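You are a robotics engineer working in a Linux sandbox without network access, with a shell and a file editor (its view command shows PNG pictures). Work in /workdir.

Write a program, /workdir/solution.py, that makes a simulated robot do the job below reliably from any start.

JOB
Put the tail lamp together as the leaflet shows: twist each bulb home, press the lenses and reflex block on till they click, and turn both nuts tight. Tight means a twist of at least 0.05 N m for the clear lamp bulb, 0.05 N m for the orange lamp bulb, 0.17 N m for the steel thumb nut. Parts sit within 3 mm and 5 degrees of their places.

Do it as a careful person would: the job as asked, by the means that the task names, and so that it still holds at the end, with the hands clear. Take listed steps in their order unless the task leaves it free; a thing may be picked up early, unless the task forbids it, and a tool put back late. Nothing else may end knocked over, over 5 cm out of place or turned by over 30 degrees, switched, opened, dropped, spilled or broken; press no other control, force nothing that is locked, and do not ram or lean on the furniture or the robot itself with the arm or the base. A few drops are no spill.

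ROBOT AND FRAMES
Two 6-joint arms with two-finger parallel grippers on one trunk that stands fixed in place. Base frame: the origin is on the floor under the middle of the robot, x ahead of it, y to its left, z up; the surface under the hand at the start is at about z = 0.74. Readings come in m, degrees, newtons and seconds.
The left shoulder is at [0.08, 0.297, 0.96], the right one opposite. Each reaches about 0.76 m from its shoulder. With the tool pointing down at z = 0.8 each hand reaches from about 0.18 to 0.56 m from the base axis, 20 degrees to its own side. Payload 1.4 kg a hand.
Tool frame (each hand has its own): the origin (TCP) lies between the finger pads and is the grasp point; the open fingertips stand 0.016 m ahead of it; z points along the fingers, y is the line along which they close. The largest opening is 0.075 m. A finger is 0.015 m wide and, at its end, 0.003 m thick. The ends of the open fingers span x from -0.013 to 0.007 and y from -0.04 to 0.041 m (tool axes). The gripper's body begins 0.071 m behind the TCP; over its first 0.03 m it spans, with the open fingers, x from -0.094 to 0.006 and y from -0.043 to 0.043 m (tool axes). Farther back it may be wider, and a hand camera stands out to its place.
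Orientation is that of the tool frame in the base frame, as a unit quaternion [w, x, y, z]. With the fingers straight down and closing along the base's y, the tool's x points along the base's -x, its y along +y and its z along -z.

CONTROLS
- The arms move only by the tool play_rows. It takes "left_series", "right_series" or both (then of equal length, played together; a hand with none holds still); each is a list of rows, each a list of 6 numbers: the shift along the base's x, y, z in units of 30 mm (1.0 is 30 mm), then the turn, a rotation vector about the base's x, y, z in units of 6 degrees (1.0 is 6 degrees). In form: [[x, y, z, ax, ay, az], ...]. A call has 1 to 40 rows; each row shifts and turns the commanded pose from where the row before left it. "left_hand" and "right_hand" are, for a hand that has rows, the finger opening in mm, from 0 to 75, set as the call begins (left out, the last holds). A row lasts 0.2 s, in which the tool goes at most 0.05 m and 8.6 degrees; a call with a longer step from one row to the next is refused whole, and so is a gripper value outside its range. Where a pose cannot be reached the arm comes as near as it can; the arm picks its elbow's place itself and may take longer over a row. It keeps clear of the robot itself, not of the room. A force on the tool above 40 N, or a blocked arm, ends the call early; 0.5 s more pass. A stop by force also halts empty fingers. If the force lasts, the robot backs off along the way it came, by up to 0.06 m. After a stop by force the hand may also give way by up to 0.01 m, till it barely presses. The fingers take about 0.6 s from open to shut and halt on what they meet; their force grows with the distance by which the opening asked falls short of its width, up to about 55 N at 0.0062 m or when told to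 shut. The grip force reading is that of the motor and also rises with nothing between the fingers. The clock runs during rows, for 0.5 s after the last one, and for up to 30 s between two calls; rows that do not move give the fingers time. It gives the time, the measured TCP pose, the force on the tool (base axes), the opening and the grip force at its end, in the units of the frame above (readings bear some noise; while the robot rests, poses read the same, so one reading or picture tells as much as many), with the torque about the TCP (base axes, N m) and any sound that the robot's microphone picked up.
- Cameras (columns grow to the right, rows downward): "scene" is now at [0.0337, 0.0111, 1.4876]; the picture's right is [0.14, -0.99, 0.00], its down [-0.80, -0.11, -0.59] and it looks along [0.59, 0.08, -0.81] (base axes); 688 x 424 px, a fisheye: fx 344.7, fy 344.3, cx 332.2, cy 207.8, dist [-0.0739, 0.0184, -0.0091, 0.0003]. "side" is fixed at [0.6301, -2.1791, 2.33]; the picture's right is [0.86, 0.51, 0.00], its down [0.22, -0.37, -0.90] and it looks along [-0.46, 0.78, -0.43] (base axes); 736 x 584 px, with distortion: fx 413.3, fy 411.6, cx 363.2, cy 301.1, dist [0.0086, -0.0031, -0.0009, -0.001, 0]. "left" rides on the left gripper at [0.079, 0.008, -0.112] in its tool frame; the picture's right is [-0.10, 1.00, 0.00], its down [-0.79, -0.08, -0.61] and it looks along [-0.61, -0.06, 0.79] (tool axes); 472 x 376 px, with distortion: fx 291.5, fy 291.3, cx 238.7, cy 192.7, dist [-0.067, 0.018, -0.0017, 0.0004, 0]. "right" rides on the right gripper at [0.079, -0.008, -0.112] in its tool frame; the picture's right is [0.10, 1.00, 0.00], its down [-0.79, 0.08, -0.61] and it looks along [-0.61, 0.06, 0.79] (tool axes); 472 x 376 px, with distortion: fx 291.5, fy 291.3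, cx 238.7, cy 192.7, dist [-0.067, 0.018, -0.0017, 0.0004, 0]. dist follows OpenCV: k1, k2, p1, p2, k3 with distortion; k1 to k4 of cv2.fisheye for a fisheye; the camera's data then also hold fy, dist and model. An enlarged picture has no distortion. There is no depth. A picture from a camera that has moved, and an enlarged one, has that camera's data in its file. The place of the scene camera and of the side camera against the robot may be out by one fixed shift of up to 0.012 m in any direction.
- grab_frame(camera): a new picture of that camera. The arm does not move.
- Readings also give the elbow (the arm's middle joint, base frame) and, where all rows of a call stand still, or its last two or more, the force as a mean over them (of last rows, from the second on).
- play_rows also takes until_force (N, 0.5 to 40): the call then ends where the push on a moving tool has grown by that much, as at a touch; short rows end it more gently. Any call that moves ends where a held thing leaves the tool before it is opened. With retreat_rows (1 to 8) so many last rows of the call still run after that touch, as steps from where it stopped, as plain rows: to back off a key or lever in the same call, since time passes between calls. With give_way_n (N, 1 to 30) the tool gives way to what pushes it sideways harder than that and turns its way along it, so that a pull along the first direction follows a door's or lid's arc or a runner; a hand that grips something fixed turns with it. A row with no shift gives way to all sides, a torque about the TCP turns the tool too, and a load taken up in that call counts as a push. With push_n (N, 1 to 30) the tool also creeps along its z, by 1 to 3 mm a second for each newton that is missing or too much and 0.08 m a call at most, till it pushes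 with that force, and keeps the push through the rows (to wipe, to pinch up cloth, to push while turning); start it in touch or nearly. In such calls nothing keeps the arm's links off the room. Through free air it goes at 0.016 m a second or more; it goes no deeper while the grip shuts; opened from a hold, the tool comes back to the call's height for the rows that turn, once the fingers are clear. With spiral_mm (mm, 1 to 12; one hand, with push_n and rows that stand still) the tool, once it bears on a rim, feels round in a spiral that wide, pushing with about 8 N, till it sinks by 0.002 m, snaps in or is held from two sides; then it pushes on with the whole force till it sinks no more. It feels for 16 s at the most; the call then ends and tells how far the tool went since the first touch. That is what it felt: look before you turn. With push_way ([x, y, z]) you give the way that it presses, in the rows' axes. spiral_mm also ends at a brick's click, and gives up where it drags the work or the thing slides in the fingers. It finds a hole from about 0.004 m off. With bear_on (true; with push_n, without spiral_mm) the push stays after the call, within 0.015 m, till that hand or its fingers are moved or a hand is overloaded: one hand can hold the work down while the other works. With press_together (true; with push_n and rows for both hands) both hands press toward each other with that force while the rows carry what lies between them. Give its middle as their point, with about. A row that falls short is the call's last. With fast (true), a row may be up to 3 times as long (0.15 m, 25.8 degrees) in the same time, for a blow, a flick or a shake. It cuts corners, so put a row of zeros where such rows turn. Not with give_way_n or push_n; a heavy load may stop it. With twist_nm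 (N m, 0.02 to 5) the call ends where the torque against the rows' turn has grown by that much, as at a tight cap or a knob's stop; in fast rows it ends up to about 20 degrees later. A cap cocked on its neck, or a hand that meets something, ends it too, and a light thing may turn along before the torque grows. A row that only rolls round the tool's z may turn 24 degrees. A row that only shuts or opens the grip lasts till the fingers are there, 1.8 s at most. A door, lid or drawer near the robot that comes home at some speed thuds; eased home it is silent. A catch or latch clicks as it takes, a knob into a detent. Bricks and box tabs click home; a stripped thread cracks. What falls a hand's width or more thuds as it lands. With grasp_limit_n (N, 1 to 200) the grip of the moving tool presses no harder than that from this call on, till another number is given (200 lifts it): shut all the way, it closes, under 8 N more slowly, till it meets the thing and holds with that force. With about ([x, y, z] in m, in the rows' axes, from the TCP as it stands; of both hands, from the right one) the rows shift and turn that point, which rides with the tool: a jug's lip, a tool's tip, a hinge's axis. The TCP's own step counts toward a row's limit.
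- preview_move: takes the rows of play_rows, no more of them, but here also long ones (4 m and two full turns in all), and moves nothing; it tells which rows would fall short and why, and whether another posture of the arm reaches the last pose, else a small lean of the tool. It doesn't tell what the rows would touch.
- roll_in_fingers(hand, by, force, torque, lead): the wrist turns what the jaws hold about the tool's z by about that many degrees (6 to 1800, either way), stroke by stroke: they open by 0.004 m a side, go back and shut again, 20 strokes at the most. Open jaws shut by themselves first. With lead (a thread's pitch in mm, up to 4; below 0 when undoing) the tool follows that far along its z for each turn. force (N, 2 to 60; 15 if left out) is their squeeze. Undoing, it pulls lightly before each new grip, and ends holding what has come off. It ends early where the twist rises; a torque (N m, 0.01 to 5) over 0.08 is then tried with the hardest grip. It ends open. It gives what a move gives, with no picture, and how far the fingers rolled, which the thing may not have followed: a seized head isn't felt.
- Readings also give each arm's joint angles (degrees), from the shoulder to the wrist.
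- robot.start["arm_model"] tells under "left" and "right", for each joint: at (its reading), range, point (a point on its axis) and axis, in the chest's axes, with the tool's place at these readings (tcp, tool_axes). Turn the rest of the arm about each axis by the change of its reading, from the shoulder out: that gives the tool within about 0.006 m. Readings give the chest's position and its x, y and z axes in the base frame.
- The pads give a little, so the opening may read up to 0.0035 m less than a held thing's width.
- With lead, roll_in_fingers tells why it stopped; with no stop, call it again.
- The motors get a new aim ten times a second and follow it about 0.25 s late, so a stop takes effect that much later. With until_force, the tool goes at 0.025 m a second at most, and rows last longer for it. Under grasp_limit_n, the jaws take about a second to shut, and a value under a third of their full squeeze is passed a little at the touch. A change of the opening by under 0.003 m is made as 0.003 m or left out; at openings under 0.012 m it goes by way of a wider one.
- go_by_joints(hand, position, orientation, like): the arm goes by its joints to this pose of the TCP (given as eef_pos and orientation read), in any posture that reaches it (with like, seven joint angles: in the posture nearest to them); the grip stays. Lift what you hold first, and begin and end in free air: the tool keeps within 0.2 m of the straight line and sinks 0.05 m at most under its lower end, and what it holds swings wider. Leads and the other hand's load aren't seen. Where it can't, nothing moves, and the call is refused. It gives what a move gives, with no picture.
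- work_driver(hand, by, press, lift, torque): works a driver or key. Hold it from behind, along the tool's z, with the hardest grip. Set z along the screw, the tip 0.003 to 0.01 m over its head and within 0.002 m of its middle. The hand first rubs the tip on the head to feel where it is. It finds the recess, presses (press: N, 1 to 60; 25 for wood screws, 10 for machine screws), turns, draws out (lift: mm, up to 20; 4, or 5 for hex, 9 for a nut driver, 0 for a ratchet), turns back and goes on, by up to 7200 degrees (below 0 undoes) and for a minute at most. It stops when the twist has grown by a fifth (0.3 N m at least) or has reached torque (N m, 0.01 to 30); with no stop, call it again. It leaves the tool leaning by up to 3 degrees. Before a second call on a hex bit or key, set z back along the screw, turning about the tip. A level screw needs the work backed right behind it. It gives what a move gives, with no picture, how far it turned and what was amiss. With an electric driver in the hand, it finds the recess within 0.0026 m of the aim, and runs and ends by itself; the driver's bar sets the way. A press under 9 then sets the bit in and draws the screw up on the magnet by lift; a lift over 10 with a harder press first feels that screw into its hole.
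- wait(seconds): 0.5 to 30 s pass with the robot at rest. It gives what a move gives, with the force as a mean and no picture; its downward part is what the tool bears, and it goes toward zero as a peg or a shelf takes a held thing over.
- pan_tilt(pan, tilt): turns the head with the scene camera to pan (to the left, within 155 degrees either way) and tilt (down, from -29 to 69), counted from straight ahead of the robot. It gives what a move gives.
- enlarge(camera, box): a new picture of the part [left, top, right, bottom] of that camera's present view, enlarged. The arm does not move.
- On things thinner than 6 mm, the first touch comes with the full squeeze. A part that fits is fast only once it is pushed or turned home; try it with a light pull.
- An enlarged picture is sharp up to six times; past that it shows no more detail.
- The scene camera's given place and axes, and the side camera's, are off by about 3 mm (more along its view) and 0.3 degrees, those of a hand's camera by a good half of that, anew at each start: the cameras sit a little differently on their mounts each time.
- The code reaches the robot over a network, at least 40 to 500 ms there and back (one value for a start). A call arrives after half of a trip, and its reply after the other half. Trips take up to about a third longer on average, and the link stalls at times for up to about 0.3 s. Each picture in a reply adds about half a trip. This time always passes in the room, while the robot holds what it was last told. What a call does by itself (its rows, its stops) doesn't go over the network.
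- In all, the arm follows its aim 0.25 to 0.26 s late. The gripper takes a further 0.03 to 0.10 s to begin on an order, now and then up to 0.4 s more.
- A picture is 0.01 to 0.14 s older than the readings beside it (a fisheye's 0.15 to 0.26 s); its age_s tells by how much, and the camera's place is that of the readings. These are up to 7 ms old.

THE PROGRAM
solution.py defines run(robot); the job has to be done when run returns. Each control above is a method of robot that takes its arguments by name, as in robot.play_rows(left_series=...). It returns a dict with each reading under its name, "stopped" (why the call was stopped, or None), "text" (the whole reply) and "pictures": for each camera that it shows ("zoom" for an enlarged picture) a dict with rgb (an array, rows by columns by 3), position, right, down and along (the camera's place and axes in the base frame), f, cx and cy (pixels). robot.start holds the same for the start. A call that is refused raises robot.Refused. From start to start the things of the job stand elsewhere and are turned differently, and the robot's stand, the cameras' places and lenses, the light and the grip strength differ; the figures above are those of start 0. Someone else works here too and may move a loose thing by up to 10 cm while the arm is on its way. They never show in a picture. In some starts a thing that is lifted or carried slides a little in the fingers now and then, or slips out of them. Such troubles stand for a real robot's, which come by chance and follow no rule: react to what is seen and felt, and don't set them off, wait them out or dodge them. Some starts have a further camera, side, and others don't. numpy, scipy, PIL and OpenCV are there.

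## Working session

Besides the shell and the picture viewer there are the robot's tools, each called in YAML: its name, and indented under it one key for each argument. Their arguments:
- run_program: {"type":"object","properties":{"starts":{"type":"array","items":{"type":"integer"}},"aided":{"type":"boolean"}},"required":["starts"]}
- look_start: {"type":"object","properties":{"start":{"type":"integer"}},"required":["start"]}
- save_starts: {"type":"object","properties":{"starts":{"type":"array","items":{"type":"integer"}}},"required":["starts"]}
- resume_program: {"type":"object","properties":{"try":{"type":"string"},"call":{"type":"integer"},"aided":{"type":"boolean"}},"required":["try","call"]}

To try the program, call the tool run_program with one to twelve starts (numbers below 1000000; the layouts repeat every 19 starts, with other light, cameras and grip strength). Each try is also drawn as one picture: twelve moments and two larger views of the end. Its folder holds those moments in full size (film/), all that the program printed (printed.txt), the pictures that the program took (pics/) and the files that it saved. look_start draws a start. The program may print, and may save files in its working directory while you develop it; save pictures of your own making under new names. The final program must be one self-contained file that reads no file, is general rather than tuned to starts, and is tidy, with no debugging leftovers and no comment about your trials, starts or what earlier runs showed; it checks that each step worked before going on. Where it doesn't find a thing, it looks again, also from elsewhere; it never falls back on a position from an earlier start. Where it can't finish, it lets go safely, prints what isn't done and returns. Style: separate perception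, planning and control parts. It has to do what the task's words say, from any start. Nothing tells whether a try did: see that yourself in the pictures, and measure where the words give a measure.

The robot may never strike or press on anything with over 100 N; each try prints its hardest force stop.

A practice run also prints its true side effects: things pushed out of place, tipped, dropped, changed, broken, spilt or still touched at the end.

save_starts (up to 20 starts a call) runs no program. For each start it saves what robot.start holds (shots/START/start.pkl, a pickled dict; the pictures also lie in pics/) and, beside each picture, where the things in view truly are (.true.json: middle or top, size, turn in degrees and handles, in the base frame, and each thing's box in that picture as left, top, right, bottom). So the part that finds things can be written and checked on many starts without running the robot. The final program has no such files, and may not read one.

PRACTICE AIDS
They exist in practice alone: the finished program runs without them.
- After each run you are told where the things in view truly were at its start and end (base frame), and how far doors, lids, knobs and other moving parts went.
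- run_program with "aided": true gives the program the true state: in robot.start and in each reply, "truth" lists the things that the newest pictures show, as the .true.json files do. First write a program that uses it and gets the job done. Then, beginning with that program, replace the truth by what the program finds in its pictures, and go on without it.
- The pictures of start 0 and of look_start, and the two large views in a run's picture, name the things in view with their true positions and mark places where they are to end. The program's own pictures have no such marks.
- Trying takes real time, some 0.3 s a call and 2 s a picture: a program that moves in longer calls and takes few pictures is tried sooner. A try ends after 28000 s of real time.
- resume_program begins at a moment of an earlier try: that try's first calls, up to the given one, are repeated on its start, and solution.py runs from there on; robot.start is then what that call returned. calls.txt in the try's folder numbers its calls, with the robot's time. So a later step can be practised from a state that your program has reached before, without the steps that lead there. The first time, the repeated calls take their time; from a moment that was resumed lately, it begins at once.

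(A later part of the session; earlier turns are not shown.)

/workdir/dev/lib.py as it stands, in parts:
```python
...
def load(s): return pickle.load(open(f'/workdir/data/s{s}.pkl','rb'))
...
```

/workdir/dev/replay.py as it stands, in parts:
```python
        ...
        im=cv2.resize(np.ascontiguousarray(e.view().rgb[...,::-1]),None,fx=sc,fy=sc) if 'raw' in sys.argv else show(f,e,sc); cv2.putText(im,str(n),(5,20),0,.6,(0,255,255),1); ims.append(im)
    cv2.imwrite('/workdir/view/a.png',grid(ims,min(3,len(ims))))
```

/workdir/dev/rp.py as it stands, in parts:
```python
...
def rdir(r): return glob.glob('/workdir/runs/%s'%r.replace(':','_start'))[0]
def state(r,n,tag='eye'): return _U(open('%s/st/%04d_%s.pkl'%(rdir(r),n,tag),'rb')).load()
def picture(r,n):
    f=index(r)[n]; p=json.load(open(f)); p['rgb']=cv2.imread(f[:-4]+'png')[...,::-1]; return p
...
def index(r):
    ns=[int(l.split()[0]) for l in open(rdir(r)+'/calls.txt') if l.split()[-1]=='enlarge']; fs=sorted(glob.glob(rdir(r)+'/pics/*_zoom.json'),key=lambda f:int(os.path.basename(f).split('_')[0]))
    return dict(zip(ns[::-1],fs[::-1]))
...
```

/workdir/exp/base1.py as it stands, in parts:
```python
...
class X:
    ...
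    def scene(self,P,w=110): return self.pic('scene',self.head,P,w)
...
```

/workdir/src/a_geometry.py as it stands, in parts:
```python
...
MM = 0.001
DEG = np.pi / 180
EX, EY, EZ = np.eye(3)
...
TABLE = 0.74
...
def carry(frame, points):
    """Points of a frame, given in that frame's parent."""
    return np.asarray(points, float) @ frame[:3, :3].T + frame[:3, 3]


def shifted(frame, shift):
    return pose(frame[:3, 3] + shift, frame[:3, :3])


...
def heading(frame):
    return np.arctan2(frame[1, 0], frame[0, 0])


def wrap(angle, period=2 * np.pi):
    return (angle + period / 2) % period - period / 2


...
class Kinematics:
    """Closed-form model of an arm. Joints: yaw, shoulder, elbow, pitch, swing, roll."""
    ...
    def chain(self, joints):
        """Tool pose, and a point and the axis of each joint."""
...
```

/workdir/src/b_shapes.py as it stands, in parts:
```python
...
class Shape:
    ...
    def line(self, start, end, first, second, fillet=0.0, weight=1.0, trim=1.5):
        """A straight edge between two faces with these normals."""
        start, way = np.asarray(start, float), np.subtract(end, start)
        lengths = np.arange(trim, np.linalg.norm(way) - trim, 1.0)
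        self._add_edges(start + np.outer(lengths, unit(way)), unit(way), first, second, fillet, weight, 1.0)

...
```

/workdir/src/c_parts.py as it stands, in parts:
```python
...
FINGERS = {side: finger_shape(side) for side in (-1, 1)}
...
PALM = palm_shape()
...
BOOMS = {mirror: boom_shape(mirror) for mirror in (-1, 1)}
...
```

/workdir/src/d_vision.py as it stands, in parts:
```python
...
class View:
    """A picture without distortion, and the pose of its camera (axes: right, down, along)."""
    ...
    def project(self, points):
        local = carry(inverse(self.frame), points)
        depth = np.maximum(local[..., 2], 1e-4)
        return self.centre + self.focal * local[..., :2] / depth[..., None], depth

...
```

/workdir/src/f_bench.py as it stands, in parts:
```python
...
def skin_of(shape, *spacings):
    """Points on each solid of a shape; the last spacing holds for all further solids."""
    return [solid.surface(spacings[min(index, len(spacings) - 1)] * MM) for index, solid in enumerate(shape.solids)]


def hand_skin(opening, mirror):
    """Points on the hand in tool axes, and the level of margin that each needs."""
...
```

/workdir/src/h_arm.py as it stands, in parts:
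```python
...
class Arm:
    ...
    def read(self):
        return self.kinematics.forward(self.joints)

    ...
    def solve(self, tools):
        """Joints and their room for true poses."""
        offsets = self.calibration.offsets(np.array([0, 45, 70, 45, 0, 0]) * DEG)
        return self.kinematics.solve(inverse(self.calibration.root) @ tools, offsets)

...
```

run_program:
  starts: [10]
  aided: true

```text
start 10: the program ran to its end; ended at 57 s after 221 calls; force stops 0; side effects: none; picture: runs/036_start10/film.png
truly, at the start (base frame, m): lamp back plate middle [0.58, -0.018, 0.758], turned -46.0 degrees; lamp reflector middle [0.351, 0.162, 0.751], turned 50.0 degrees; lamp reflector middle [0.186, 0.153, 0.751], turned 133.0 degrees; lamp reflector middle [0.295, 0.253, 0.751], turned -20.0 degrees; lamp reflector middle [0.351, -0.04, 0.751], turned 31.0 degrees; lamp rim middle [0.618, 0.085, 0.746], turned -46.0 degrees; clear lamp bulb middle [0.561, -0.29, 0.75], turned -75.0 degrees; orange lamp bulb middle [0.291, 0.086, 0.751], turned -146.0 degrees; clear lamp bulb middle [0.413, -0.074, 0.751], turned 127.0 degrees; clear lamp bulb middle [0.305, 0.018, 0.751], turned 163.0 degrees; red lens middle [0.791, -0.149, 0.769], turned 13.0 degrees; orange lens middle [0.63, -0.239, 0.769], turned 152.0 degrees; clear lens middle [0.538, -0.185, 0.769], turned 152.0 degrees; red lens middle [0.743, -0.278, 0.769], turned -120.0 degrees; red reflex block middle [0.72, -0.383, 0.753], turned 46.0 degrees; steel thumb nut middle [0.434, 0.263, 0.748], turned -34.0 degrees
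truly, at the end (base frame, m): lamp back plate middle [0.58, -0.018, 0.758], turned -46.0 degrees; lamp reflector middle [0.351, 0.162, 0.751], turned 50.0 degrees; lamp reflector middle [0.186, 0.153, 0.751], turned 133.0 degrees; lamp reflector middle [0.295, 0.253, 0.751], turned -20.0 degrees; lamp reflector middle [0.351, -0.04, 0.751], turned 31.0 degrees; lamp rim middle [0.618, 0.085, 0.746], turned -46.0 degrees; clear lamp bulb middle [0.561, -0.29, 0.75], turned -75.0 degrees; orange lamp bulb middle [0.291, 0.086, 0.751], turned -146.0 degrees; clear lamp bulb middle [0.413, -0.074, 0.751], turned 127.0 degrees; clear lamp bulb middle [0.305, 0.018, 0.751], turned 163.0 degrees; red lens middle [0.791, -0.149, 0.769], turned 13.0 degrees; orange lens middle [0.63, -0.239, 0.769], turned 152.0 degrees; clear lens middle [0.538, -0.185, 0.769], turned 152.0 degrees; red lens middle [0.743, -0.278, 0.769], turned -120.0 degrees; red reflex block middle [0.72, -0.383, 0.753], turned 46.0 degrees; steel thumb nut middle [0.434, 0.263, 0.748], turned -34.0 degrees
left hand would fall short: row 5, 6, 7, 8, 9, 10, 11, 12, 13, 14, 15, 16, 17, 18, 19, 20, 21, 22, 23, 24, 25, 26, 27, 28, 29, 30, 31, 32, 33, 34, 35, 36, 37, 38, 39 (row 5: the arm would meet the robot's body; short by 0.007 m and 0.0 degrees; no clear posture reaches the last pose from here)
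left hand would fall short: row 13, 14, 15, 16, 17, 18, 19, 20, 21, 22, 23, 24, 25, 26, 27, 28, 29, 30, 31, 32, 33, 34, 35, 36, 37, 38, 39 (row 13: the arm would meet the robot's body; short by 0.008 m and 0.0 degrees; no clear posture reaches the last pose from here)
```

```bash
cd /workdir && cat > /tmp/k.py <<'E'
exec(open('/workdir/dev/lib.py').read())
import re
D=pickle.load(open('/workdir/runs/036_start10/keep.pkl','rb')); K=Kinematics('left')
R=[]
for Ts,t in D:
    m=re.search(r"\(row (\d+): the arm would meet the robot's body; short by (\S+) m",t)
    if not m or m[1]=='1': continue
    i=int(m[1])-1; T=shifted(Ts[i],EX*float(m[2])); R.append(T)
R=np.array(R); print(len(R)); pickle.dump(R,open('/tmp/R.pkl','wb'))
groups={'fing':np.vstack([p+EY*s*.0375 for s in(-1,1) for p in skin_of(FINGERS[s],4)]),'palm':skin_of(PALM,4)[0],'motor':skin_of(PALM,4)[1],'boom':skin_of(BOOMS[1],4)[0],'cam':skin_of(BOOMS[1],4)[1]}
def dist(P,x=.15,z0=.925,z1=.945): return np.hypot(np.maximum(P[:,0]-x,0),np.maximum(0,np.maximum(z0-P[:,2],P[:,2]-z1))).min()
for T in R[:70]:
    q=K.solve(T)[0]; _,p,a=K.chain(q)
    d={k:dist(carry(T,v))*1e3 for k,v in groups.items()}
    print('z%.0f x%.0f b%4.0f l%3.0f'%(T[2,3]*1e3,T[0,3]*1e3,wrap(heading(T)+np.pi)/DEG,np.arctan2(-T[2,0],-T[2,2])/DEG),' '.join('%s %3.0f'%kv for kv in d.items()),'w3 %3.0f w4 %3.0f'%(dist(p[3:4])*1e3,dist(p[4:5])*1e3))
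E
python /tmp/k.py
```

```text
195
z813 x226 b -64 l 13 fing  43 palm  30 motor  49 boom  30 cam  19 w3 130 w4  87
z863 x206 b -81 l 30 fing   0 palm   2 motor  30 boom  36 cam  28 w3 152 w4  97
z818 x214 b -65 l-11 fing  37 palm  30 motor  60 boom  41 cam  30 w3 143 w4  99
z863 x199 b -48 l 44 fing   0 palm   0 motor   1 boom   0 cam  21 w3 124 w4  68
z859 x209 b -92 l-14 fing   0 palm   9 motor  26 boom  62 cam  68 w3 151 w4  86
z827 x205 b -19 l 29 fing  32 palm  11 motor   4 boom   0 cam  18 w3 119 w4  51
z888 x71 b -39 l  7 fing   0 palm   1 motor  38 boom  48 cam  36 w3 187 w4 113
z846 x190 b -25 l -7 fing  17 palm  22 motor  59 boom  23 cam  16 w3 170 w4 115
z826 x180 b   8 l-15 fing  43 palm  40 motor  67 boom   8 cam   6 w3 160 w4 118
z852 x209 b-110 l 31 fing   0 palm   3 motor  36 boom  77 cam  97 w3 160 w4 105
z791 x305 b -14 l 25 fing 127 palm 110 motor  84 boom  61 cam  50 w3 142 w4 125
z792 x310 b -16 l 31 fing 127 palm 110 motor  70 boom  72 cam  62 w3 125 w4 114
z773 x211 b  38 l  5 fing  83 palm  62 motor  50 boom  29 cam  21 w3 111 w4  85
z754 x289 b  43 l 33 fing 129 palm 115 motor  54 boom 100 cam 102 w3 112 w4 100
z849 x181 b  11 l-10 fing  25 palm  28 motor  60 boom  27 cam  23 w3 170 w4 119
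z759 x260 b-115 l  1 fing  93 palm  74 motor  57 boom 110 cam 145 w3 107 w4  92
z813 x189 b -17 l  2 fing  43 palm  23 motor  45 boom   0 cam   0 w3 133 w4  84
z848 x196 b  32 l 19 fing   6 palm   0 motor  24 boom   0 cam   0 w3 153 w4  82
z801 x219 b-109 l 45 fing   7 palm  20 motor  54 boom  96 cam 140 w3 108 w4  97
z789 x227 b -96 l 28 fing  30 palm  28 motor  47 boom  83 cam 103 w3 103 w4  82
z769 x233 b -62 l 22 fing  79 palm  68 motor  36 boom  68 cam  60 w3  87 w4  73
z838 x174 b   3 l  1 fing  21 palm  14 motor  36 boom   8 cam   0 w3 149 w4  89
z805 x252 b-107 l -5 fing  59 palm  43 motor  53 boom  94 cam 116 w3 129 w4  88
z762 x254 b-105 l-16 fing 102 palm  89 motor  43 boom 101 cam 111 w3  95 w4  82
z868 x177 b  11 l 12 fing   0 palm   0 motor  27 boom  20 cam   7 w3 172 w4 101
z895 x46 b -88 l 34 fing   0 palm   0 motor  36 boom   1 cam   0 w3 173 w4 112
z809 x235 b -19 l 24 fing  63 palm  43 motor  36 boom  15 cam  23 w3 108 w4  69
z796 x207 b  48 l-11 fing  60 palm  46 motor  71 boom   8 cam   0 w3 133 w4 107
z864 x181 b -15 l  2 fing   6 palm  10 motor  43 boom  32 cam  21 w3 174 w4 110
z862 x208 b-106 l 38 fing   0 palm  11 motor  40 boom  77 cam  90 w3 154 w4 107
z796 x226 b -95 l 34 fing  19 palm  27 motor  47 boom  82 cam 105 w3 113 w4  82
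z871 x203 b -74 l 28 fing   0 palm   0 motor  31 boom  17 cam   7 w3 161 w4 102
z817 x204 b -50 l-16 fing  41 palm  35 motor  71 boom  27 cam  14 w3 151 w4 113
z834 x192 b  16 l 17 fing  23 palm   1 motor  20 boom   0 cam   0 w3 139 w4  70
z860 x207 b -90 l 30 fing   0 palm  11 motor  32 boom  57 cam  52 w3 153 w4  99
z842 x213 b-111 l 22 fing   0 palm   0 motor  32 boom  74 cam  98 w3 152 w4  98
z774 x255 b-118 l 11 fing  65 palm  49 motor  65 boom 110 cam 151 w3 123 w4 100
z858 x220 b-122 l-22 fing   3 palm   0 motor   0 boom  41 cam  93 w3 124 w4  53
z779 x255 b -55 l 42 fing  73 palm  67 motor  15 boom  76 cam 101 w3  51 w4  61
z768 x258 b-130 l 17 fing  63 palm  48 motor  75 boom 124 cam 182 w3 129 w4 112
z790 x234 b-129 l 27 fing  29 palm  21 motor  61 boom 109 cam 166 w3 133 w4 108
z841 x213 b -60 l 23 fing  11 palm   1 motor  32 boom   1 cam   0 w3 140 w4  83
z808 x279 b-133 l-10 fing  64 palm  45 motor  49 boom 102 cam 160 w3 124 w4  83
z819 x221 b -84 l-23 fing  39 palm  32 motor  49 boom  70 cam  62 w3 126 w4  83
z770 x234 b -79 l 36 fing  51 palm  48 motor  34 boom  84 cam 106 w3  67 w4  72
z762 x178 b -19 l-17 fing  95 palm  77 motor  81 boom  17 cam   5 w3 135 w4 115
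z820 x199 b -17 l 18 fing  39 palm  16 motor  20 boom   0 cam   0 w3 124 w4  61
z871 x193 b  42 l 22 fing   0 palm   0 motor  28 boom   4 cam   0 w3 173 w4 101
z775 x222 b-136 l 43 fing  35 palm  36 motor  77 boom 129 cam 198 w3 134 w4 129
z892 x37 b   9 l-20 fing   0 palm   0 motor  10 boom  49 cam  77 w3 161 w4  88
z792 x212 b -33 l 10 fing  66 palm  45 motor  43 boom  16 cam  11 w3 114 w4  77
z808 x186 b -20 l -7 fing  49 palm  34 motor  60 boom   0 cam   0 w3 140 w4 100
z791 x185 b  19 l -6 fing  65 palm  46 motor  59 boom   0 cam   0 w3 125 w4  94
z874 x201 b-123 l 31 fing   0 palm   9 motor  46 boom  85 cam 115 w3 183 w4 122
z777 x255 b-109 l -8 fing  89 palm  73 motor  49 boom  97 cam 120 w3 108 w4  84
z828 x197 b -36 l-10 fing  30 palm  27 motor  65 boom  12 cam   2 w3 159 w4 112
z792 x207 b -42 l -4 fing  64 palm  46 motor  65 boom   5 cam   0 w3 132 w4  99
z823 x194 b -19 l 10 fing  34 palm  12 motor  33 boom   0 cam   0 w3 134 w4  76
z875 x178 b  24 l 32 fing   0 palm   0 motor  17 boom   0 cam   0 w3 168 w4  94
z850 x205 b -57 l  6 fing   4 palm   8 motor  43 boom  14 cam   0 w3 163 w4 102
z807 x249 b-107 l -0 fing  49 palm  35 motor  54 boom  94 cam 116 w3 134 w4  91
z822 x187 b -21 l -7 fing  36 palm  27 motor  60 boom   0 cam   0 w3 149 w4 104
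z795 x214 b -52 l -6 fing  61 palm  45 motor  67 boom  24 cam   5 w3 136 w4 102
z892 x99 b -14 l -5 fing   0 palm   1 motor  37 boom  61 cam  60 w3 182 w4 109
z783 x208 b -36 l  3 fing  73 palm  52 motor  53 boom  18 cam   8 w3 116 w4  87
z852 x208 b -63 l 25 fing   0 palm   0 motor  28 boom   1 cam   0 w3 147 w4  89
z827 x218 b -68 l 12 fing  27 palm  16 motor  43 boom  29 cam  16 w3 141 w4  89
z791 x259 b -51 l 31 fing  79 palm  67 motor  44 boom  65 cam  60 w3  94 w4  80
z834 x255 b-109 l-18 fing  44 palm  37 motor  46 boom  88 cam 114 w3 136 w4  83
z771 x189 b -30 l-16 fing  86 palm  69 motor  80 boom  10 cam   0 w3 134 w4 115
```

```bash
cd /workdir && cat > /tmp/k2.py <<'E'
exec(open('/workdir/dev/lib.py').read())
from scipy.optimize import least_squares
R=pickle.load(open('/tmp/R.pkl','rb')); K=Kinematics('left'); R=R[R[:,0,3]>.12]
groups={'fing':np.vstack([p+EY*s*.0375 for s in(-1,1) for p in skin_of(FINGERS[s],6)]),'palm':skin_of(PALM,6)[0],'motor':skin_of(PALM,6)[1],'boom':skin_of(BOOMS[1],5)[0],'cam':skin_of(BOOMS[1],4)[1]}
P={k:np.array([carry(T,v) for T in R])*1e3 for k,v in groups.items()}
ch=[K.chain(K.solve(T)[0])[1] for T in R]
P['fore']=np.array([np.linspace(c[2],c[3],20) for c in ch])*1e3; P['wrist']=np.array([np.linspace(c[3],c[4],10) for c in ch])*1e3
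def sd(P,x,z0,z1):
    a=P[...,0]-x; b=np.maximum(z0-P[...,2],P[...,2]-z1); return (np.hypot(np.maximum(a,0),np.maximum(b,0))+np.minimum(np.maximum(a,b),0)).min(-1)
def all_(p): return np.array([sd(P[k],*p[:3])-p[3+i] for i,k in enumerate(P)])
best=None
for z0 in(860,890,920):
  for z1 in(930,960):
    r=least_squares(lambda p:np.r_[all_(p).min(0),.1*(p[3:8]-10)],[160,z0,z1,10,10,10,10,10,40,40],loss='cauchy',f_scale=3)
    if best is None or r.cost<best.cost: best=r
print(best.x.round(1),best.cost); A=all_(best.x); print(np.percentile(A.min(0),[0,5,25,50,75,90,95,100]).round(1))
for T,a in zip(R,A.T):
    if abs(a.min())>8: print('z%.0f x%.0f y%.0f b%4.0f l%3.0f'%(T[2,3]*1e3,T[0,3]*1e3,T[1,3]*1e3,wrap(heading(T)+np.pi)/DEG,np.arctan2(-T[2,0],-T[2,2])/DEG),a.round(),(K.solve(T)[0]/DEG).round())
print({k:int((A.argmin(0)==i).sum()) for i,k in enumerate(P)})
E
python /tmp/k2.py
```

```text
[272.1 934.9 915.   10.   10.   10.   10.   10.   40.   10.1] 0.468762139711257
[-0.1 -0.1 -0.  -0.   0.   0.1  0.1  0.4]
{'fing': 31, 'palm': 29, 'motor': 94, 'boom': 9, 'cam': 20, 'fore': 0, 'wrist': 0}
```

```bash
cd /workdir && sed -i "s/loss='cauchy',f_scale=3)/loss='cauchy',f_scale=3,bounds=([120,800,925,-8,-8,-8,-8,-8,0,0],[190,924,1000,40,40,40,40,40,90,90]))/" /tmp/k2.py && python /tmp/k2.py
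```

```text
[190.  919.  925.   -2.8  -2.5  -2.2  -2.6  -2.7  90.   50.7] 688.2663131722511
[-37.1  -7.   -0.4  -0.2   1.2  12.2  19.   38.9]
z818 x214 y-60 b -65 l-11 [33.  9. 22. 24. 16. 45. 23.] [-67.  55.  64.  72.  -0.  -1.]
z791 x305 y-98 b -14 l 25 [95. 76. 60. 41. 42. 38. 40.] [-61.  43.  89.  29.  18. -44.]
z792 x310 y-35 b -16 l 31 [96. 76. 48. 48. 55. 25. 29.] [-58.  31. 112.  12.  20. -38.]
z769 x233 y13 b -62 l 22 [ 54.  40.   5.  40.  54.  -4. -14.] [-59.  24. 130.   5.  -1.   3.]
z805 x252 y-67 b-107 l -5 [45. 25. 17. 57. 79. 35. 11.] [-68.  51.  72.  60.   3.  40.]
z762 x254 y47 b-105 l-16 [ 90.  68.   7.  67.  74. -16.  -9.] [-63.  44. 101.  47.  10.  41.]
z817 x204 y12 b -50 l-16 [35. 11. 33. 21. 20. 47. 31.] [-61.  44.  86.  65.  -3. -10.]
z774 x255 y186 b-118 l 11 [ 60.  36.  27.  73. 114.  21.  12.] [-33.  11. 145.  23. -11.  84.]
z779 x255 y61 b -55 l 42 [ 39.  32.  -1.  44.  96. -28. -29.] [-49.  13. 157. -32.  -4.   5.]
z768 x258 y8 b-130 l 17 [ 58.  34.  37.  86. 146.  22.  23.] [-55.  32. 114.  29. -16.  75.]
z770 x234 y16 b -79 l 36 [ 38.  17.   1.  50.  91. -23. -19.] [-54.  19. 144. -17. -14.  20.]
z775 x222 y-93 b-136 l 43 [ 30.  11.  41.  93. 165.  21.  38.] [-57.  41. 102.  28. -42.  76.]
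z807 x249 y103 b-107 l -0 [44. 20. 17. 57. 79. 41. 16.] [-54.  19. 125.  36.   0.  53.]
z775 x240 y175 b-117 l 28 [ 39.  17.  30.  76. 126.  25.  20.] [-25.  11. 146.  24. -28.  93.]
z804 x200 y66 b  44 l-25 [50. 28. 50.  9. 15. 37. 39.] [-36.  21. 133.  30. -24. -79.]
z761 x242 y-79 b-131 l 33 [ 48.  27.  49.  99. 165.  18.  37.] [-57.  41. 102.  26. -32.  71.]
z769 x250 y57 b -36 l 10 [84. 61. 42. 35. 30. 20. 23.] [-51.  26. 124.  20.   3. -15.]
z801 x247 y107 b-104 l -0 [50. 26. 17. 56. 73. 35. 12.] [-53.  19. 126.  35.   0.  51.]
z774 x255 y4 b-133 l 20 [ 47.  24.  38.  88. 149.  29.  28.] [-54.  31. 114.  31. -20.  78.]
z806 x279 y-65 b -40 l 31 [57. 41. 36. 30. 40. 26. 19.] [-61.  29. 113.   9.  11. -19.]
z793 x259 y116 b-122 l  9 [ 44.  19.  26.  72. 116.  37.  21.] [-46.  16. 132.  30.  -9.  75.]
z767 x260 y34 b-127 l 13 [ 64.  40.  33.  83. 138.  18.  18.] [-54.  30. 119.  28. -12.  73.]
z757 x235 y146 b-100 l 31 [ 55.  33.  22.  72. 113.  -9.   2.] [-30.  13. 153.   3. -29.  67.]
z814 x184 y116 b  12 l-17 [38. 16. 39. 10. 18. 53. 39.] [-38.  19. 130.  43. -13. -48.]
z768 x237 y-35 b -69 l 37 [ 40.  23.  -1.  48.  93. -28. -27.] [-61.  26. 135. -17.  -5.   6.]
z784 x203 y148 b -21 l 11 [ 63.  39.  -0.  10.  17.  15. -12.] [-45.   6. 148.  16.   5. -25.]
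z809 x278 y170 b-147 l -4 [ 45.  22.  15.  68. 141.  38.  13.] [-43.   7. 141.  31.   4. 104.]
z780 x297 y68 b  19 l 21 [97. 78. 62. 43. 42. 39. 43.] [-47.  25. 123.  23.  19. -65.]
z770 x245 y12 b -59 l 42 [ 38.  27.  -1.  48. 105. -37. -37.] [-57.  20. 149. -31.  -2.   2.]
z774 x296 y109 b  23 l 20 [99. 80. 63. 47. 45. 37. 45.] [-41.  21. 130.  20.  18. -64.]
z795 x229 y-21 b -79 l  9 [41. 20. 14. 26. 18. 30.  8.] [-63.  32. 106.  33.  -3.  16.]
z823 x187 y102 b  16 l-21 [31. 15. 46. 20. 31. 63. 51.] [-37.  21. 126.  46. -17. -51.]
z820 x179 y198 b  -3 l-21 [33. 18. 40. 17. 28. 63. 45.] [-26.  17. 134.  49.  -8. -22.]
z773 x285 y-69 b  29 l 18 [93. 74. 57. 44. 42. 38. 39.] [-60.  46.  87.  47.  18. -89.]
z798 x244 y-32 b-108 l  8 [40. 15. 17. 57. 81. 36. 14.] [-63.  35. 101.  39.  -6.  45.]
z825 x200 y75 b -38 l-24 [29. 10. 47. 31. 35. 62. 50.] [-52.  39.  98.  66.  -6. -13.]
{'fing': 21, 'palm': 70, 'motor': 4, 'boom': 15, 'cam': 21, 'fore': 18, 'wrist': 34}
```

```bash
cd /workdir && cat > /tmp/k3.py <<'E'
exec(open('/workdir/dev/lib.py').read())
import re
D=pickle.load(open('/workdir/runs/036_start10/keep.pkl','rb')); K=Kinematics('left')
skin=hand_skin(.075,1)[0]; res=[]
for Ts,t in D:
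    m=re.search(r"\(row (\d+): the arm would meet the robot's body; short by (\S+) m",t)
    if not m or m[1]=='1': continue
    i=int(m[1])-1; T=shifted(Ts[i],EX*float(m[2]))
    P=carry(T,skin); s=(P[:,2]>.9)&(P[:,2]<.965); x=P[s,0].min()*1e3; res.append(x)
    if x>197: print('%.0f'%x,'x%.0f z%.0f row'%(T[0,3]*1e3,T[2,3]*1e3),m[1],m[2],(K.solve(T)[0]/DEG).round(),t[27:60])
print(np.percentile(res,[5,25,50,75,90,95]).round())
xs=[]
for s in range(19):
    W=pickle.load(open(f'/workdir/data/w{s}.pkl','rb')); xs.append(min((round(F[0,3],3),round(F[1,3],2),k) for k,c,F in W['things']))
print(sorted((float(a),float(b),c) for a,b,c in xs))
E
python /tmp/k3.py
```

```text
240 x305 z791 row 5 0.005 [-61.  43.  89.  29.  18. -44.]  row 5, 6, 7, 8, 9, 10, 11, 12, 1
237 x310 z792 row 6 0.004 [-58.  31. 112.  12.  20. -38.]  row 6, 7, 8, 9, 10, 11, 12, 13, 
204 x289 z754 row 9 0.008 [-51.  29. 126.  27.  33. -95.]  row 9, 10, 11, 12, 13, 14, 15, 1
207 x260 z759 row 4 0.006 [-46.  21. 137.  21.  -1.  69.]  row 4, 5, 6, 7, 8, 9, 10, 11, 12
201 x252 z805 row 5 0.005 [-68.  51.  72.  60.   3.  40.]  row 5, 6, 7, 8, 9, 10, 11, 12, 1
214 x255 z774 row 2 0.007 [-33.  11. 145.  23. -11.  84.]  row 2, 3, 4, 5, 6, 7, 8, 9, 10, 
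224 x258 z768 row 3 0.004 [-55.  32. 114.  29. -16.  75.]  row 3, 4, 5, 6, 7, 8, 9, 10, 11,
198 x279 z808 row 2 0.004 [-69.  57.  62.  65.   9.  63.]  row 2, 3, 4, 5, 6, 7, 8, 9, 10, 
201 x255 z777 row 8 0.008 [-58.  30. 118.  36.   6.  51.]  row 8, 9, 10, 11, 12, 13, 14, 15
199 x259 z791 row 10 0.009 [-54.  16. 138.  -5.   2.  -3.]  row 10, 11, 12, 13, 14, 15, 16, 
234 x242 z761 row 10 0.004 [-57.  41. 102.  26. -32.  71.]  row 10, 11, 12, 13, 14, 15, 16, 
229 x250 z769 row 4 0.007 [-51.  26. 124.  20.   3. -15.]  row 4, 5, 6, 7, 8, 9, 10, 11, 12
205 x247 z801 row 7 0.005 [-53.  19. 126.  35.   0.  51.]  row 7, 8, 9, 10, 11, 12, 13, 14,
223 x255 z774 row 6 0.008 [-54.  31. 114.  31. -20.  78.]  row 6, 7, 8, 9, 10, 11, 12, 13, 
212 x279 z806 row 10 0.004 [-61.  29. 113.   9.  11. -19.]  row 10, 11, 12, 13, 14, 15, 16, 
207 x201 z755 row 14 0.007 [-63.  44.  97.  38.  -2. -96.]  row 14, 15, 16, 17, 18, 19, 20, 
220 x260 z767 row 9 0.006 [-54.  30. 119.  28. -12.  73.]  row 9, 10, 11, 12, 13, 14, 15, 1
210 x235 z757 row 14 0.009 [-30.  13. 153.   3. -29.  67.]  row 14, 15, 16, 17, 18, 19, 20, 
207 x225 z787 row 12 0.004 [-67.  58.  67.  70.   4.  13.]  row 12, 13, 14, 15, 16, 17, 18, 
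198 x242 z756 row 11 0.004 [-51.  25. 133.  23.   1.  48.]  row 11, 12, 13, 14, 15, 16, 17, 
214 x311 z769 row 6 0.008 [-32.  13. 149.  -3.  26. -50.]  row 6, 7, 8, 9, 10, 11, 12, 13, 
200 x278 z809 row 8 0.005 [-43.   7. 141.  31.   4. 104.]  row 8, 9, 10, 11, 12, 13, 14, 15
250 x297 z780 row 3 0.008 [-47.  25. 123.  23.  19. -65.]  row 3, 4, 5, 6, 7, 8, 9, 10, 11,
253 x296 z774 row 2 0.004 [-41.  21. 130.  20.  18. -64.]  row 2, 3, 4, 5, 6, 7, 8, 9, 10, 
199 x229 z795 row 7 0.005 [-63.  32. 106.  33.  -3.  16.]  row 7, 8, 9, 10, 11, 12, 13, 14,
246 x285 z773 row 11 0.007 [-60.  46.  87.  47.  18. -89.]  row 11, 12, 13, 14, 15, 16, 17, 
[ 16.  96. 136. 172. 201. 216.]
[(0.183, 0.15, 'reflector'), (0.263, -0.36, 'lens'), (0.272, -0.35, 'lens'), (0.309, 0.06, 'bulb'), (0.31, 0.09, 'bulb'), (0.334, -0.3, 'bulb'), (0.335, 0.13, 'reflector'), (0.342, 0.12, 'reflector'), (0.345, -0.23, 'bulb'), (0.349, -0.2, 'bulb'), (0.35, 0.38, 'bulb'), (0.357, -0.19, 'bulb'), (0.357, 0.18, 'bulb'), (0.376, 0.13, 'bulb'), (0.377, 0.19, 'nut'), (0.383, -0.18, 'bulb'), (0.383, -0.15, 'bulb'), (0.407, 0.03, 'reflector'), (0.407, 0.08, 'bulb')]
```

```bash
cd /workdir && cat > /tmp/k2.py <<'E'
exec(open('/workdir/dev/lib.py').read())
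from scipy.optimize import least_squares
R=pickle.load(open('/tmp/R.pkl','rb')); K=Kinematics('left'); R=R[R[:,0,3]>.12]
groups={'fing':np.vstack([p+EY*s*.0375 for s in(-1,1) for p in skin_of(FINGERS[s],7)]),'motor':skin_of(PALM,7)[1]}
P={k:np.array([carry(T,v) for T in R])*1e3 for k,v in groups.items()}
ch=[K.chain(K.solve(T)[0])[1] for T in R]
P['fore']=np.array([np.linspace(c[2],c[3],20) for c in ch])*1e3; P['wrist']=np.array([np.linspace(c[3],c[4],10) for c in ch])*1e3
def sd(P,x,z0,z1):
    a=P[...,0]-x; b=np.maximum(z0-P[...,2],P[...,2]-z1); return (np.hypot(np.maximum(a,0),np.maximum(b,0))+np.minimum(np.maximum(a,b),0)).min(-1)
def W(v): return np.asarray(v)@R[:,:3,:3].transpose(0,2,1)+R[:,None,:3,3]*1e3
g=np.array([(a,b,c) for a in np.linspace(0,1,9) for b in np.linspace(-1,1,9) for c in np.linspace(0,1,4) if a in(0,1) or abs(b)==1])
def all_(p):
    palm=np.c_[p[11]+g[:,0]*(p[12]-p[11]),g[:,1]*p[13],p[14]+g[:,2]*(p[15]-p[14])]
    return np.array([sd(P[k],*p[:3])-p[3+i] for i,k in enumerate(P)]+[sd(W([p[7:10]]),*p[:3])-p[10],sd(W(palm),*p[:3])-p[3]])
rng=np.random.default_rng(0); out=[]
for it in range(14):
    p0=[rng.uniform(150,185),rng.uniform(860,920),rng.uniform(926,960),8,8,40,40,rng.uniform(20,100),0,rng.uniform(-180,-60),20,-98,7,46,-95,-60]
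    r=least_squares(lambda p:np.r_[all_(p).min(0),.1*(p[3:5]-8),.03*(p[11:]-[-98,7,46,-95,-60])],p0,loss='cauchy',f_scale=3,max_nfev=40,bounds=([120,800,925,0,0,0,0,-150,-60,-250,0,-150,-50,0,-150,-90],[210,924,1000,40,40,90,90,150,60,0,70,-50,50,100,-60,0]))
    out.append(r)
out.sort(key=lambda r:r.cost)
for r in out[:4]: print(r.x.round(),round(r.cost))
A=all_(out[0].x); print(np.percentile(A.min(0),[0,5,25,50,75,90,95,100]).round(1)); print(np.bincount(A.argmin(0)))
E
time python /tmp/k2.py
```

```text
[ 210.  924.  925.    0.    0.   25.    1.   25.   16. -160.    7. -129.   48.   80. -134.  -62.] 90
[ 210.  924.  925.    0.    0.   40.    0.   12.   32. -130.    2. -127.   30.  100. -150.  -20.] 181
[ 210.  924.  925.    0.    0.   49.    1.   58.   14. -143.    2. -130.   41.  100. -126.  -24.] 248
[ 210.  924.  925.    0.    0.    2.    1.   63.   37. -126.    3. -142.   20.  100. -126.  -51.] 280
[-6.1 -0.5 -0.4 -0.3  0.3  1.3  2.4 13.7]
[52 65  0  0 15 51]
real	1m14.545s
user	0m49.631s
sys	0m24.866s
```

```bash
cd /workdir && python - <<'E'
s=open('/tmp/k2.py').read()
s=s.replace("a=P[...,0]-x; b=np.maximum(z0-P[...,2],P[...,2]-z1); return (np.hypot(np.maximum(a,0),np.maximum(b,0))+np.minimum(np.maximum(a,b),0)).min(-1)","a=P[...,0]-x; b=np.maximum(0,np.maximum(z0-P[...,2],P[...,2]-z1)); return (a-np.sqrt(np.maximum(r*r-b*b,0))+6*np.maximum(b-r,0)).min(-1)").replace("def sd(P,x,z0,z1)","def sd(P,x,z0,z1,r)")
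s=s.replace("*p[:3])-p[3+i]","*p[:3],p[3+i])").replace("*p[:3])-p[10]","*p[:3],p[10])").replace("*p[:3])-p[3]]","*p[:3],p[3])]").replace('range(14)','range(24)')
open('/tmp/k2.py','w').write(s)
E
time python /tmp/k2.py
```

```text
[ 158.  801.  925.    3.    5.   40.   38.   77.   10. -178.    7.  -75.    9.   61.  -64.  -49.] 1524
[ 162.  800.  925.    0.    8.   41.   39.   64.   10. -176.   12.  -98.   -1.   45.  -92.  -60.] 1566
[ 161.  812.  926.    0.   26.    0.    0.   56.    7. -187.   13.  -55.    9.   59.  -88.  -41.] 1651
[ 143.  806.  926.    0.    8.   21.   90. -100.  -19.  -81.    4. -120.   28.   63.  -65.  -44.] 1722
[-151.4  -45.   -16.3   -1.9    1.2    3.     3.9   10.2]
[100   0   0   0  19  64]
real	1m36.341s
user	0m53.315s
sys	0m42.887s
```

```bash
cd /workdir && cat > /tmp/k4.py <<'E'
exec(open('/workdir/dev/lib.py').read())
R=pickle.load(open('/tmp/R.pkl','rb')); K=Kinematics('left')
groups={'fing':np.vstack([p+EY*s*.0375 for s in(-1,1) for p in skin_of(FINGERS[s],6)[:3]]),'motor':skin_of(PALM,6)[1],'cam':skin_of(BOOMS[1],4)[1]}
ims=[]
for k,v in groups.items():
    im=np.full((640,560,3),255,np.uint8)
    px=lambda P:np.c_[P[:,0]*1600,(1.1-P[:,2])*1600].astype(np.int32)
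    for x in np.arange(0,.36,.05): cv2.line(im,(int(x*1600),0),(int(x*1600),640),(220,220,220)); cv2.putText(im,'%.2f'%x,(int(x*1600),12),0,.4,(0,0,0))
    for z in np.arange(.75,1.1,.05): cv2.line(im,(0,int((1.1-z)*1600)),(560,int((1.1-z)*1600)),(220,220,220)); cv2.putText(im,'%.2f'%z,(0,int((1.1-z)*1600)),0,.4,(0,0,0))
    for T in R:
        y=carry(T,v)[:,1].mean()
        cv2.polylines(im,[cv2.convexHull(px(carry(T,v)))],True,(200,0,0) if y<-.03 else (0,150,0) if y<.12 else (0,0,220))
    ims.append(im)
cv2.imwrite('/workdir/view/a.png',np.hstack(ims))
E
python /tmp/k4.py
```

```text
(no output)
```

View /workdir/view/a.png

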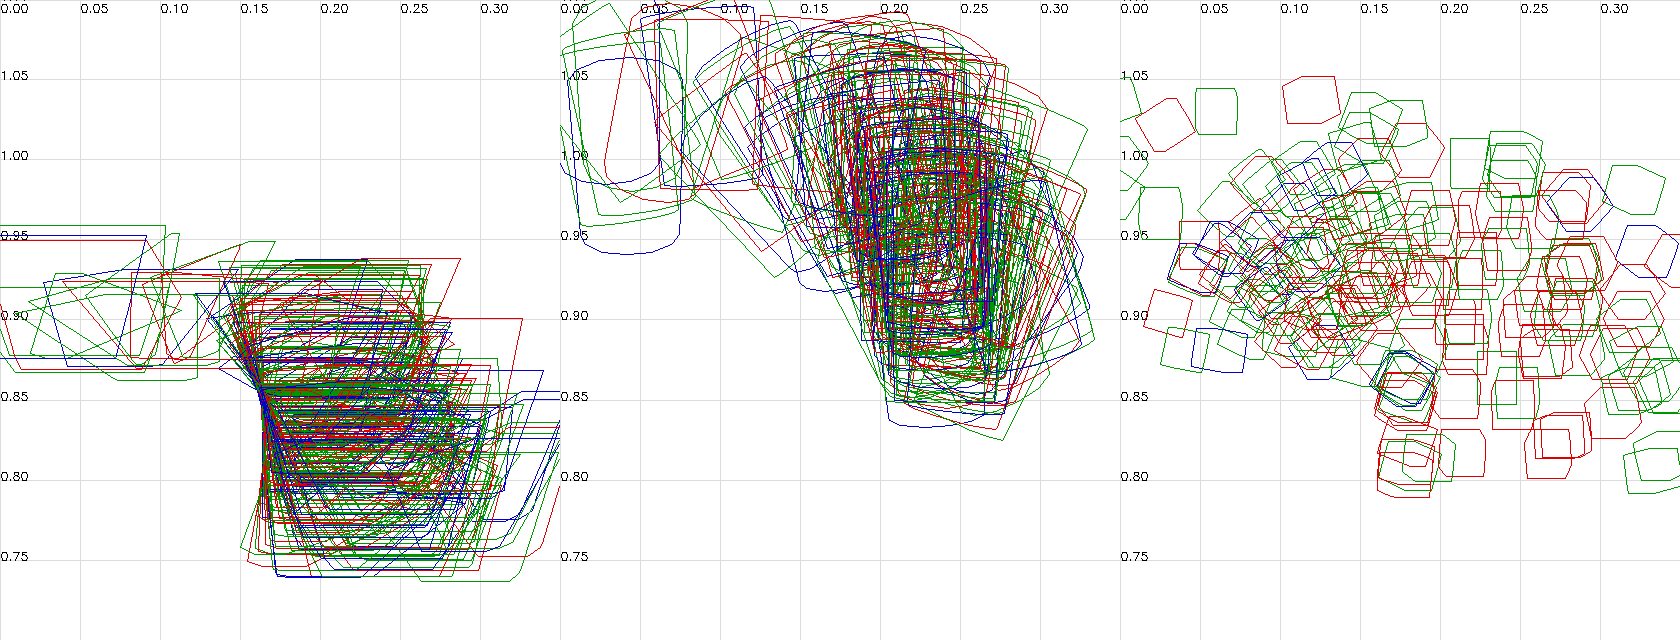

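```bash
cd /workdir && cat > /tmp/k3.py <<'E'
exec(open('/workdir/dev/lib.py').read())
R=pickle.load(open('/tmp/R.pkl','rb')); K=Kinematics('left'); R=R[R[:,0,3]>.12]
groups={'fing':np.vstack([p+EY*s*.0375 for s in(-1,1) for p in skin_of(FINGERS[s],4)]),'palm':skin_of(PALM,4)[0],'motor':skin_of(PALM,4)[1],'boom':skin_of(BOOMS[1],4)[0],'cam':skin_of(BOOMS[1],4)[1]}
for top in(.855,.86,.865,.87,.88):
  out=[]
  for T in R:
    d={k:carry(T,v)[carry(T,v)[:,2]<top,0].min(initial=1)*1e3 for k,v in groups.items()}; k=min(d,key=d.get); out.append((d[k],k,T))
  print(top,{k:np.percentile([o[0] for o in out if o[1]==k],[0,10,50,90,100]).round().tolist() for k in groups if any(o[1]==k for o in out)})
for d,k,T in out:
    if d>172: print('%.0f'%d,k,'z%.0f x%.0f y%.0f b%4.0f l%3.0f'%(T[2,3]*1e3,T[0,3]*1e3,T[1,3]*1e3,wrap(heading(T)+np.pi)/DEG,np.arctan2(-T[2,0],-T[2,2])/DEG),(K.solve(T)[0]/DEG).round())
E
python /tmp/k3.py; grep -n CHEST src/*; cat dev/rp.py
```

```text
0.855 {'fing': [150.0, 163.0, 165.0, 169.0, 1000.0], 'cam': [159.0, 160.0, 162.0, 168.0, 169.0]}
0.86 {'fing': [150.0, 162.0, 164.0, 165.0, 1000.0], 'cam': [151.0, 156.0, 161.0, 162.0, 162.0]}
0.865 {'fing': [147.0, 159.0, 163.0, 165.0, 1000.0], 'cam': [117.0, 144.0, 160.0, 162.0, 162.0]}
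0.87 {'fing': [136.0, 157.0, 162.0, 164.0, 1000.0], 'cam': [38.0, 101.0, 159.0, 162.0, 162.0]}
0.88 {'fing': [104.0, 150.0, 160.0, 164.0, 196.0], 'cam': [26.0, 84.0, 148.0, 161.0, 162.0]}
196 fing z878 x226 y165 b -34 l 27 [-40. -25. 149.  30.   3.  -6.]
src/c_parts.py:144:CHEST = Thing("chest", bare_shape(box_corners((-200, 150), (-360, 360), (0, 205))), pose(EZ * TABLE))
src/e_survey.py:225:        screens = [thing for thing in [CHEST, *self.known] if thing not in group]
src/e_survey.py:240:            in_view = max(np.mean(~CHEST.hides(self.chart.eye, points, 0)), 0.4)
src/f_bench.py:137:        for thing in [CHEST, *bench.things, *(HAZARD.at(pose((*spot[:2], TABLE))) for spot in bench.hazards)]:
exec(open('/workdir/dev/lib.py').read())
import types
_shapes={('S',k):v for k,v in SHAPES.items()}; _shapes.update({('F',k):v for k,v in FINGERS.items()}); _shapes.update({('O',0):OPEN_FINGERS,('P',0):PALM})
class _U(pickle.Unpickler):
    def persistent_load(s,k): return None if k[0]=='R' else _shapes[k]
    def find_class(s,m,n): return globals()[n] if m=='sol' else super().find_class(m,n)
def rdir(r): return glob.glob('/workdir/runs/%s'%r.replace(':','_start'))[0]
def state(r,n,tag='eye'): return _U(open('%s/st/%04d_%s.pkl'%(rdir(r),n,tag),'rb')).load()
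def picture(r,n):
    f=index(r)[n]; p=json.load(open(f)); p['rgb']=cv2.imread(f[:-4]+'png')[...,::-1]; return p
@functools.cache
def index(r):
    ns=[int(l.split()[0]) for l in open(rdir(r)+'/calls.txt') if l.split()[-1]=='enlarge']; fs=sorted(glob.glob(rdir(r)+'/pics/*_zoom.json'),key=lambda f:int(os.path.basename(f).split('_')[0]))
    return dict(zip(ns[::-1],fs[::-1]))
def eye_at(r,n):
    """fitter, eye, args of the picture taken in call n"""
    f,e,a,k=state(r,n-1); p=picture(r,n); e.camera.view=lambda frame,*a,**k: View(p,frame); return f,e,a,k
def show(f,e,k=1.5):
    A=e.arm; v=e.view(); held=[A.held.at(A.tool@A.grip)] if A.held else []
    im=overlay(v,[t for t in f.bench.things if t is not A.held],A.screens()+held,k)
    return overlay(v,held,A.screens(),k,(0,0,255),im) if held else im
def kind_of(r,n):
    return next(l.split()[2] for l in open(rdir(r)+'/log.txt') if l[:4].strip()==str(n) and l.split()[2] in('locate','inspect'))
def scene_at(r,n):
    """fitter whose overseer replays the pictures after call n"""
    f=state(r,n,'scene'); ks=iter(sorted(k for k in index(r) if k>n)); f.overseer.camera.view=lambda frame,*a,**k: View(picture(r,next(ks)),frame); return f
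```

```bash
cd /workdir && cat > /tmp/k5.py <<'E'
exec(open('/workdir/dev/rp.py').read())
ims=[]
for r in('033:86',):
  n=int(sorted(glob.glob(rdir(r)+'/st/*scene.pkl'))[-2].split('/')[-1][:4]); f=state(r,n,'scene')
  ks=sorted(k for k in index(r) if k>n)
  for k in (ks[6],ks[7],ks[9]):
    v=View(picture(r,k),f.overseer.camera.frame); im=np.ascontiguousarray(picture(r,k)['rgb'][...,::-1])
    for (x,z,y),c in(((150,205,360),(0,0,255)),((160,120,400),(0,255,0)),((165,125,400),(255,0,0))):
        P=np.vstack([np.linspace([x-90,-y,z],[x,-y,z],20),np.linspace([x,-y,z],[x,y,z],120),np.linspace([x,y,z],[x-90,y,z],20)])*MM+EZ*TABLE
        for p in v.project(P): cv2.circle(im,tuple(np.int32(p[:2]).tolist()),1,c,-1)
    ims.append(cv2.resize(im,(560,560)))
cv2.imwrite('/workdir/view/a.png',np.hstack(ims))
E
python /tmp/k5.py
```

```text
Traceback (most recent call last):
  File "/tmp/k5.py", line 10, in <module>
    for p in v.project(P): cv2.circle(im,tuple(np.int32(p[:2]).tolist()),1,c,-1)
                           ~~~~~~~~~~^^^^^^^^^^^^^^^^^^^^^^^^^^^^^^^^^^^^^^^^^^^
cv2.error: OpenCV(4.12.0) :-1: error: (-5:Bad argument) in function 'circle'
> Overload resolution failed:
>  - Can't parse 'center'. Sequence item with index 0 has a wrong type
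>  - Can't parse 'center'. Sequence item with index 0 has a wrong type
```

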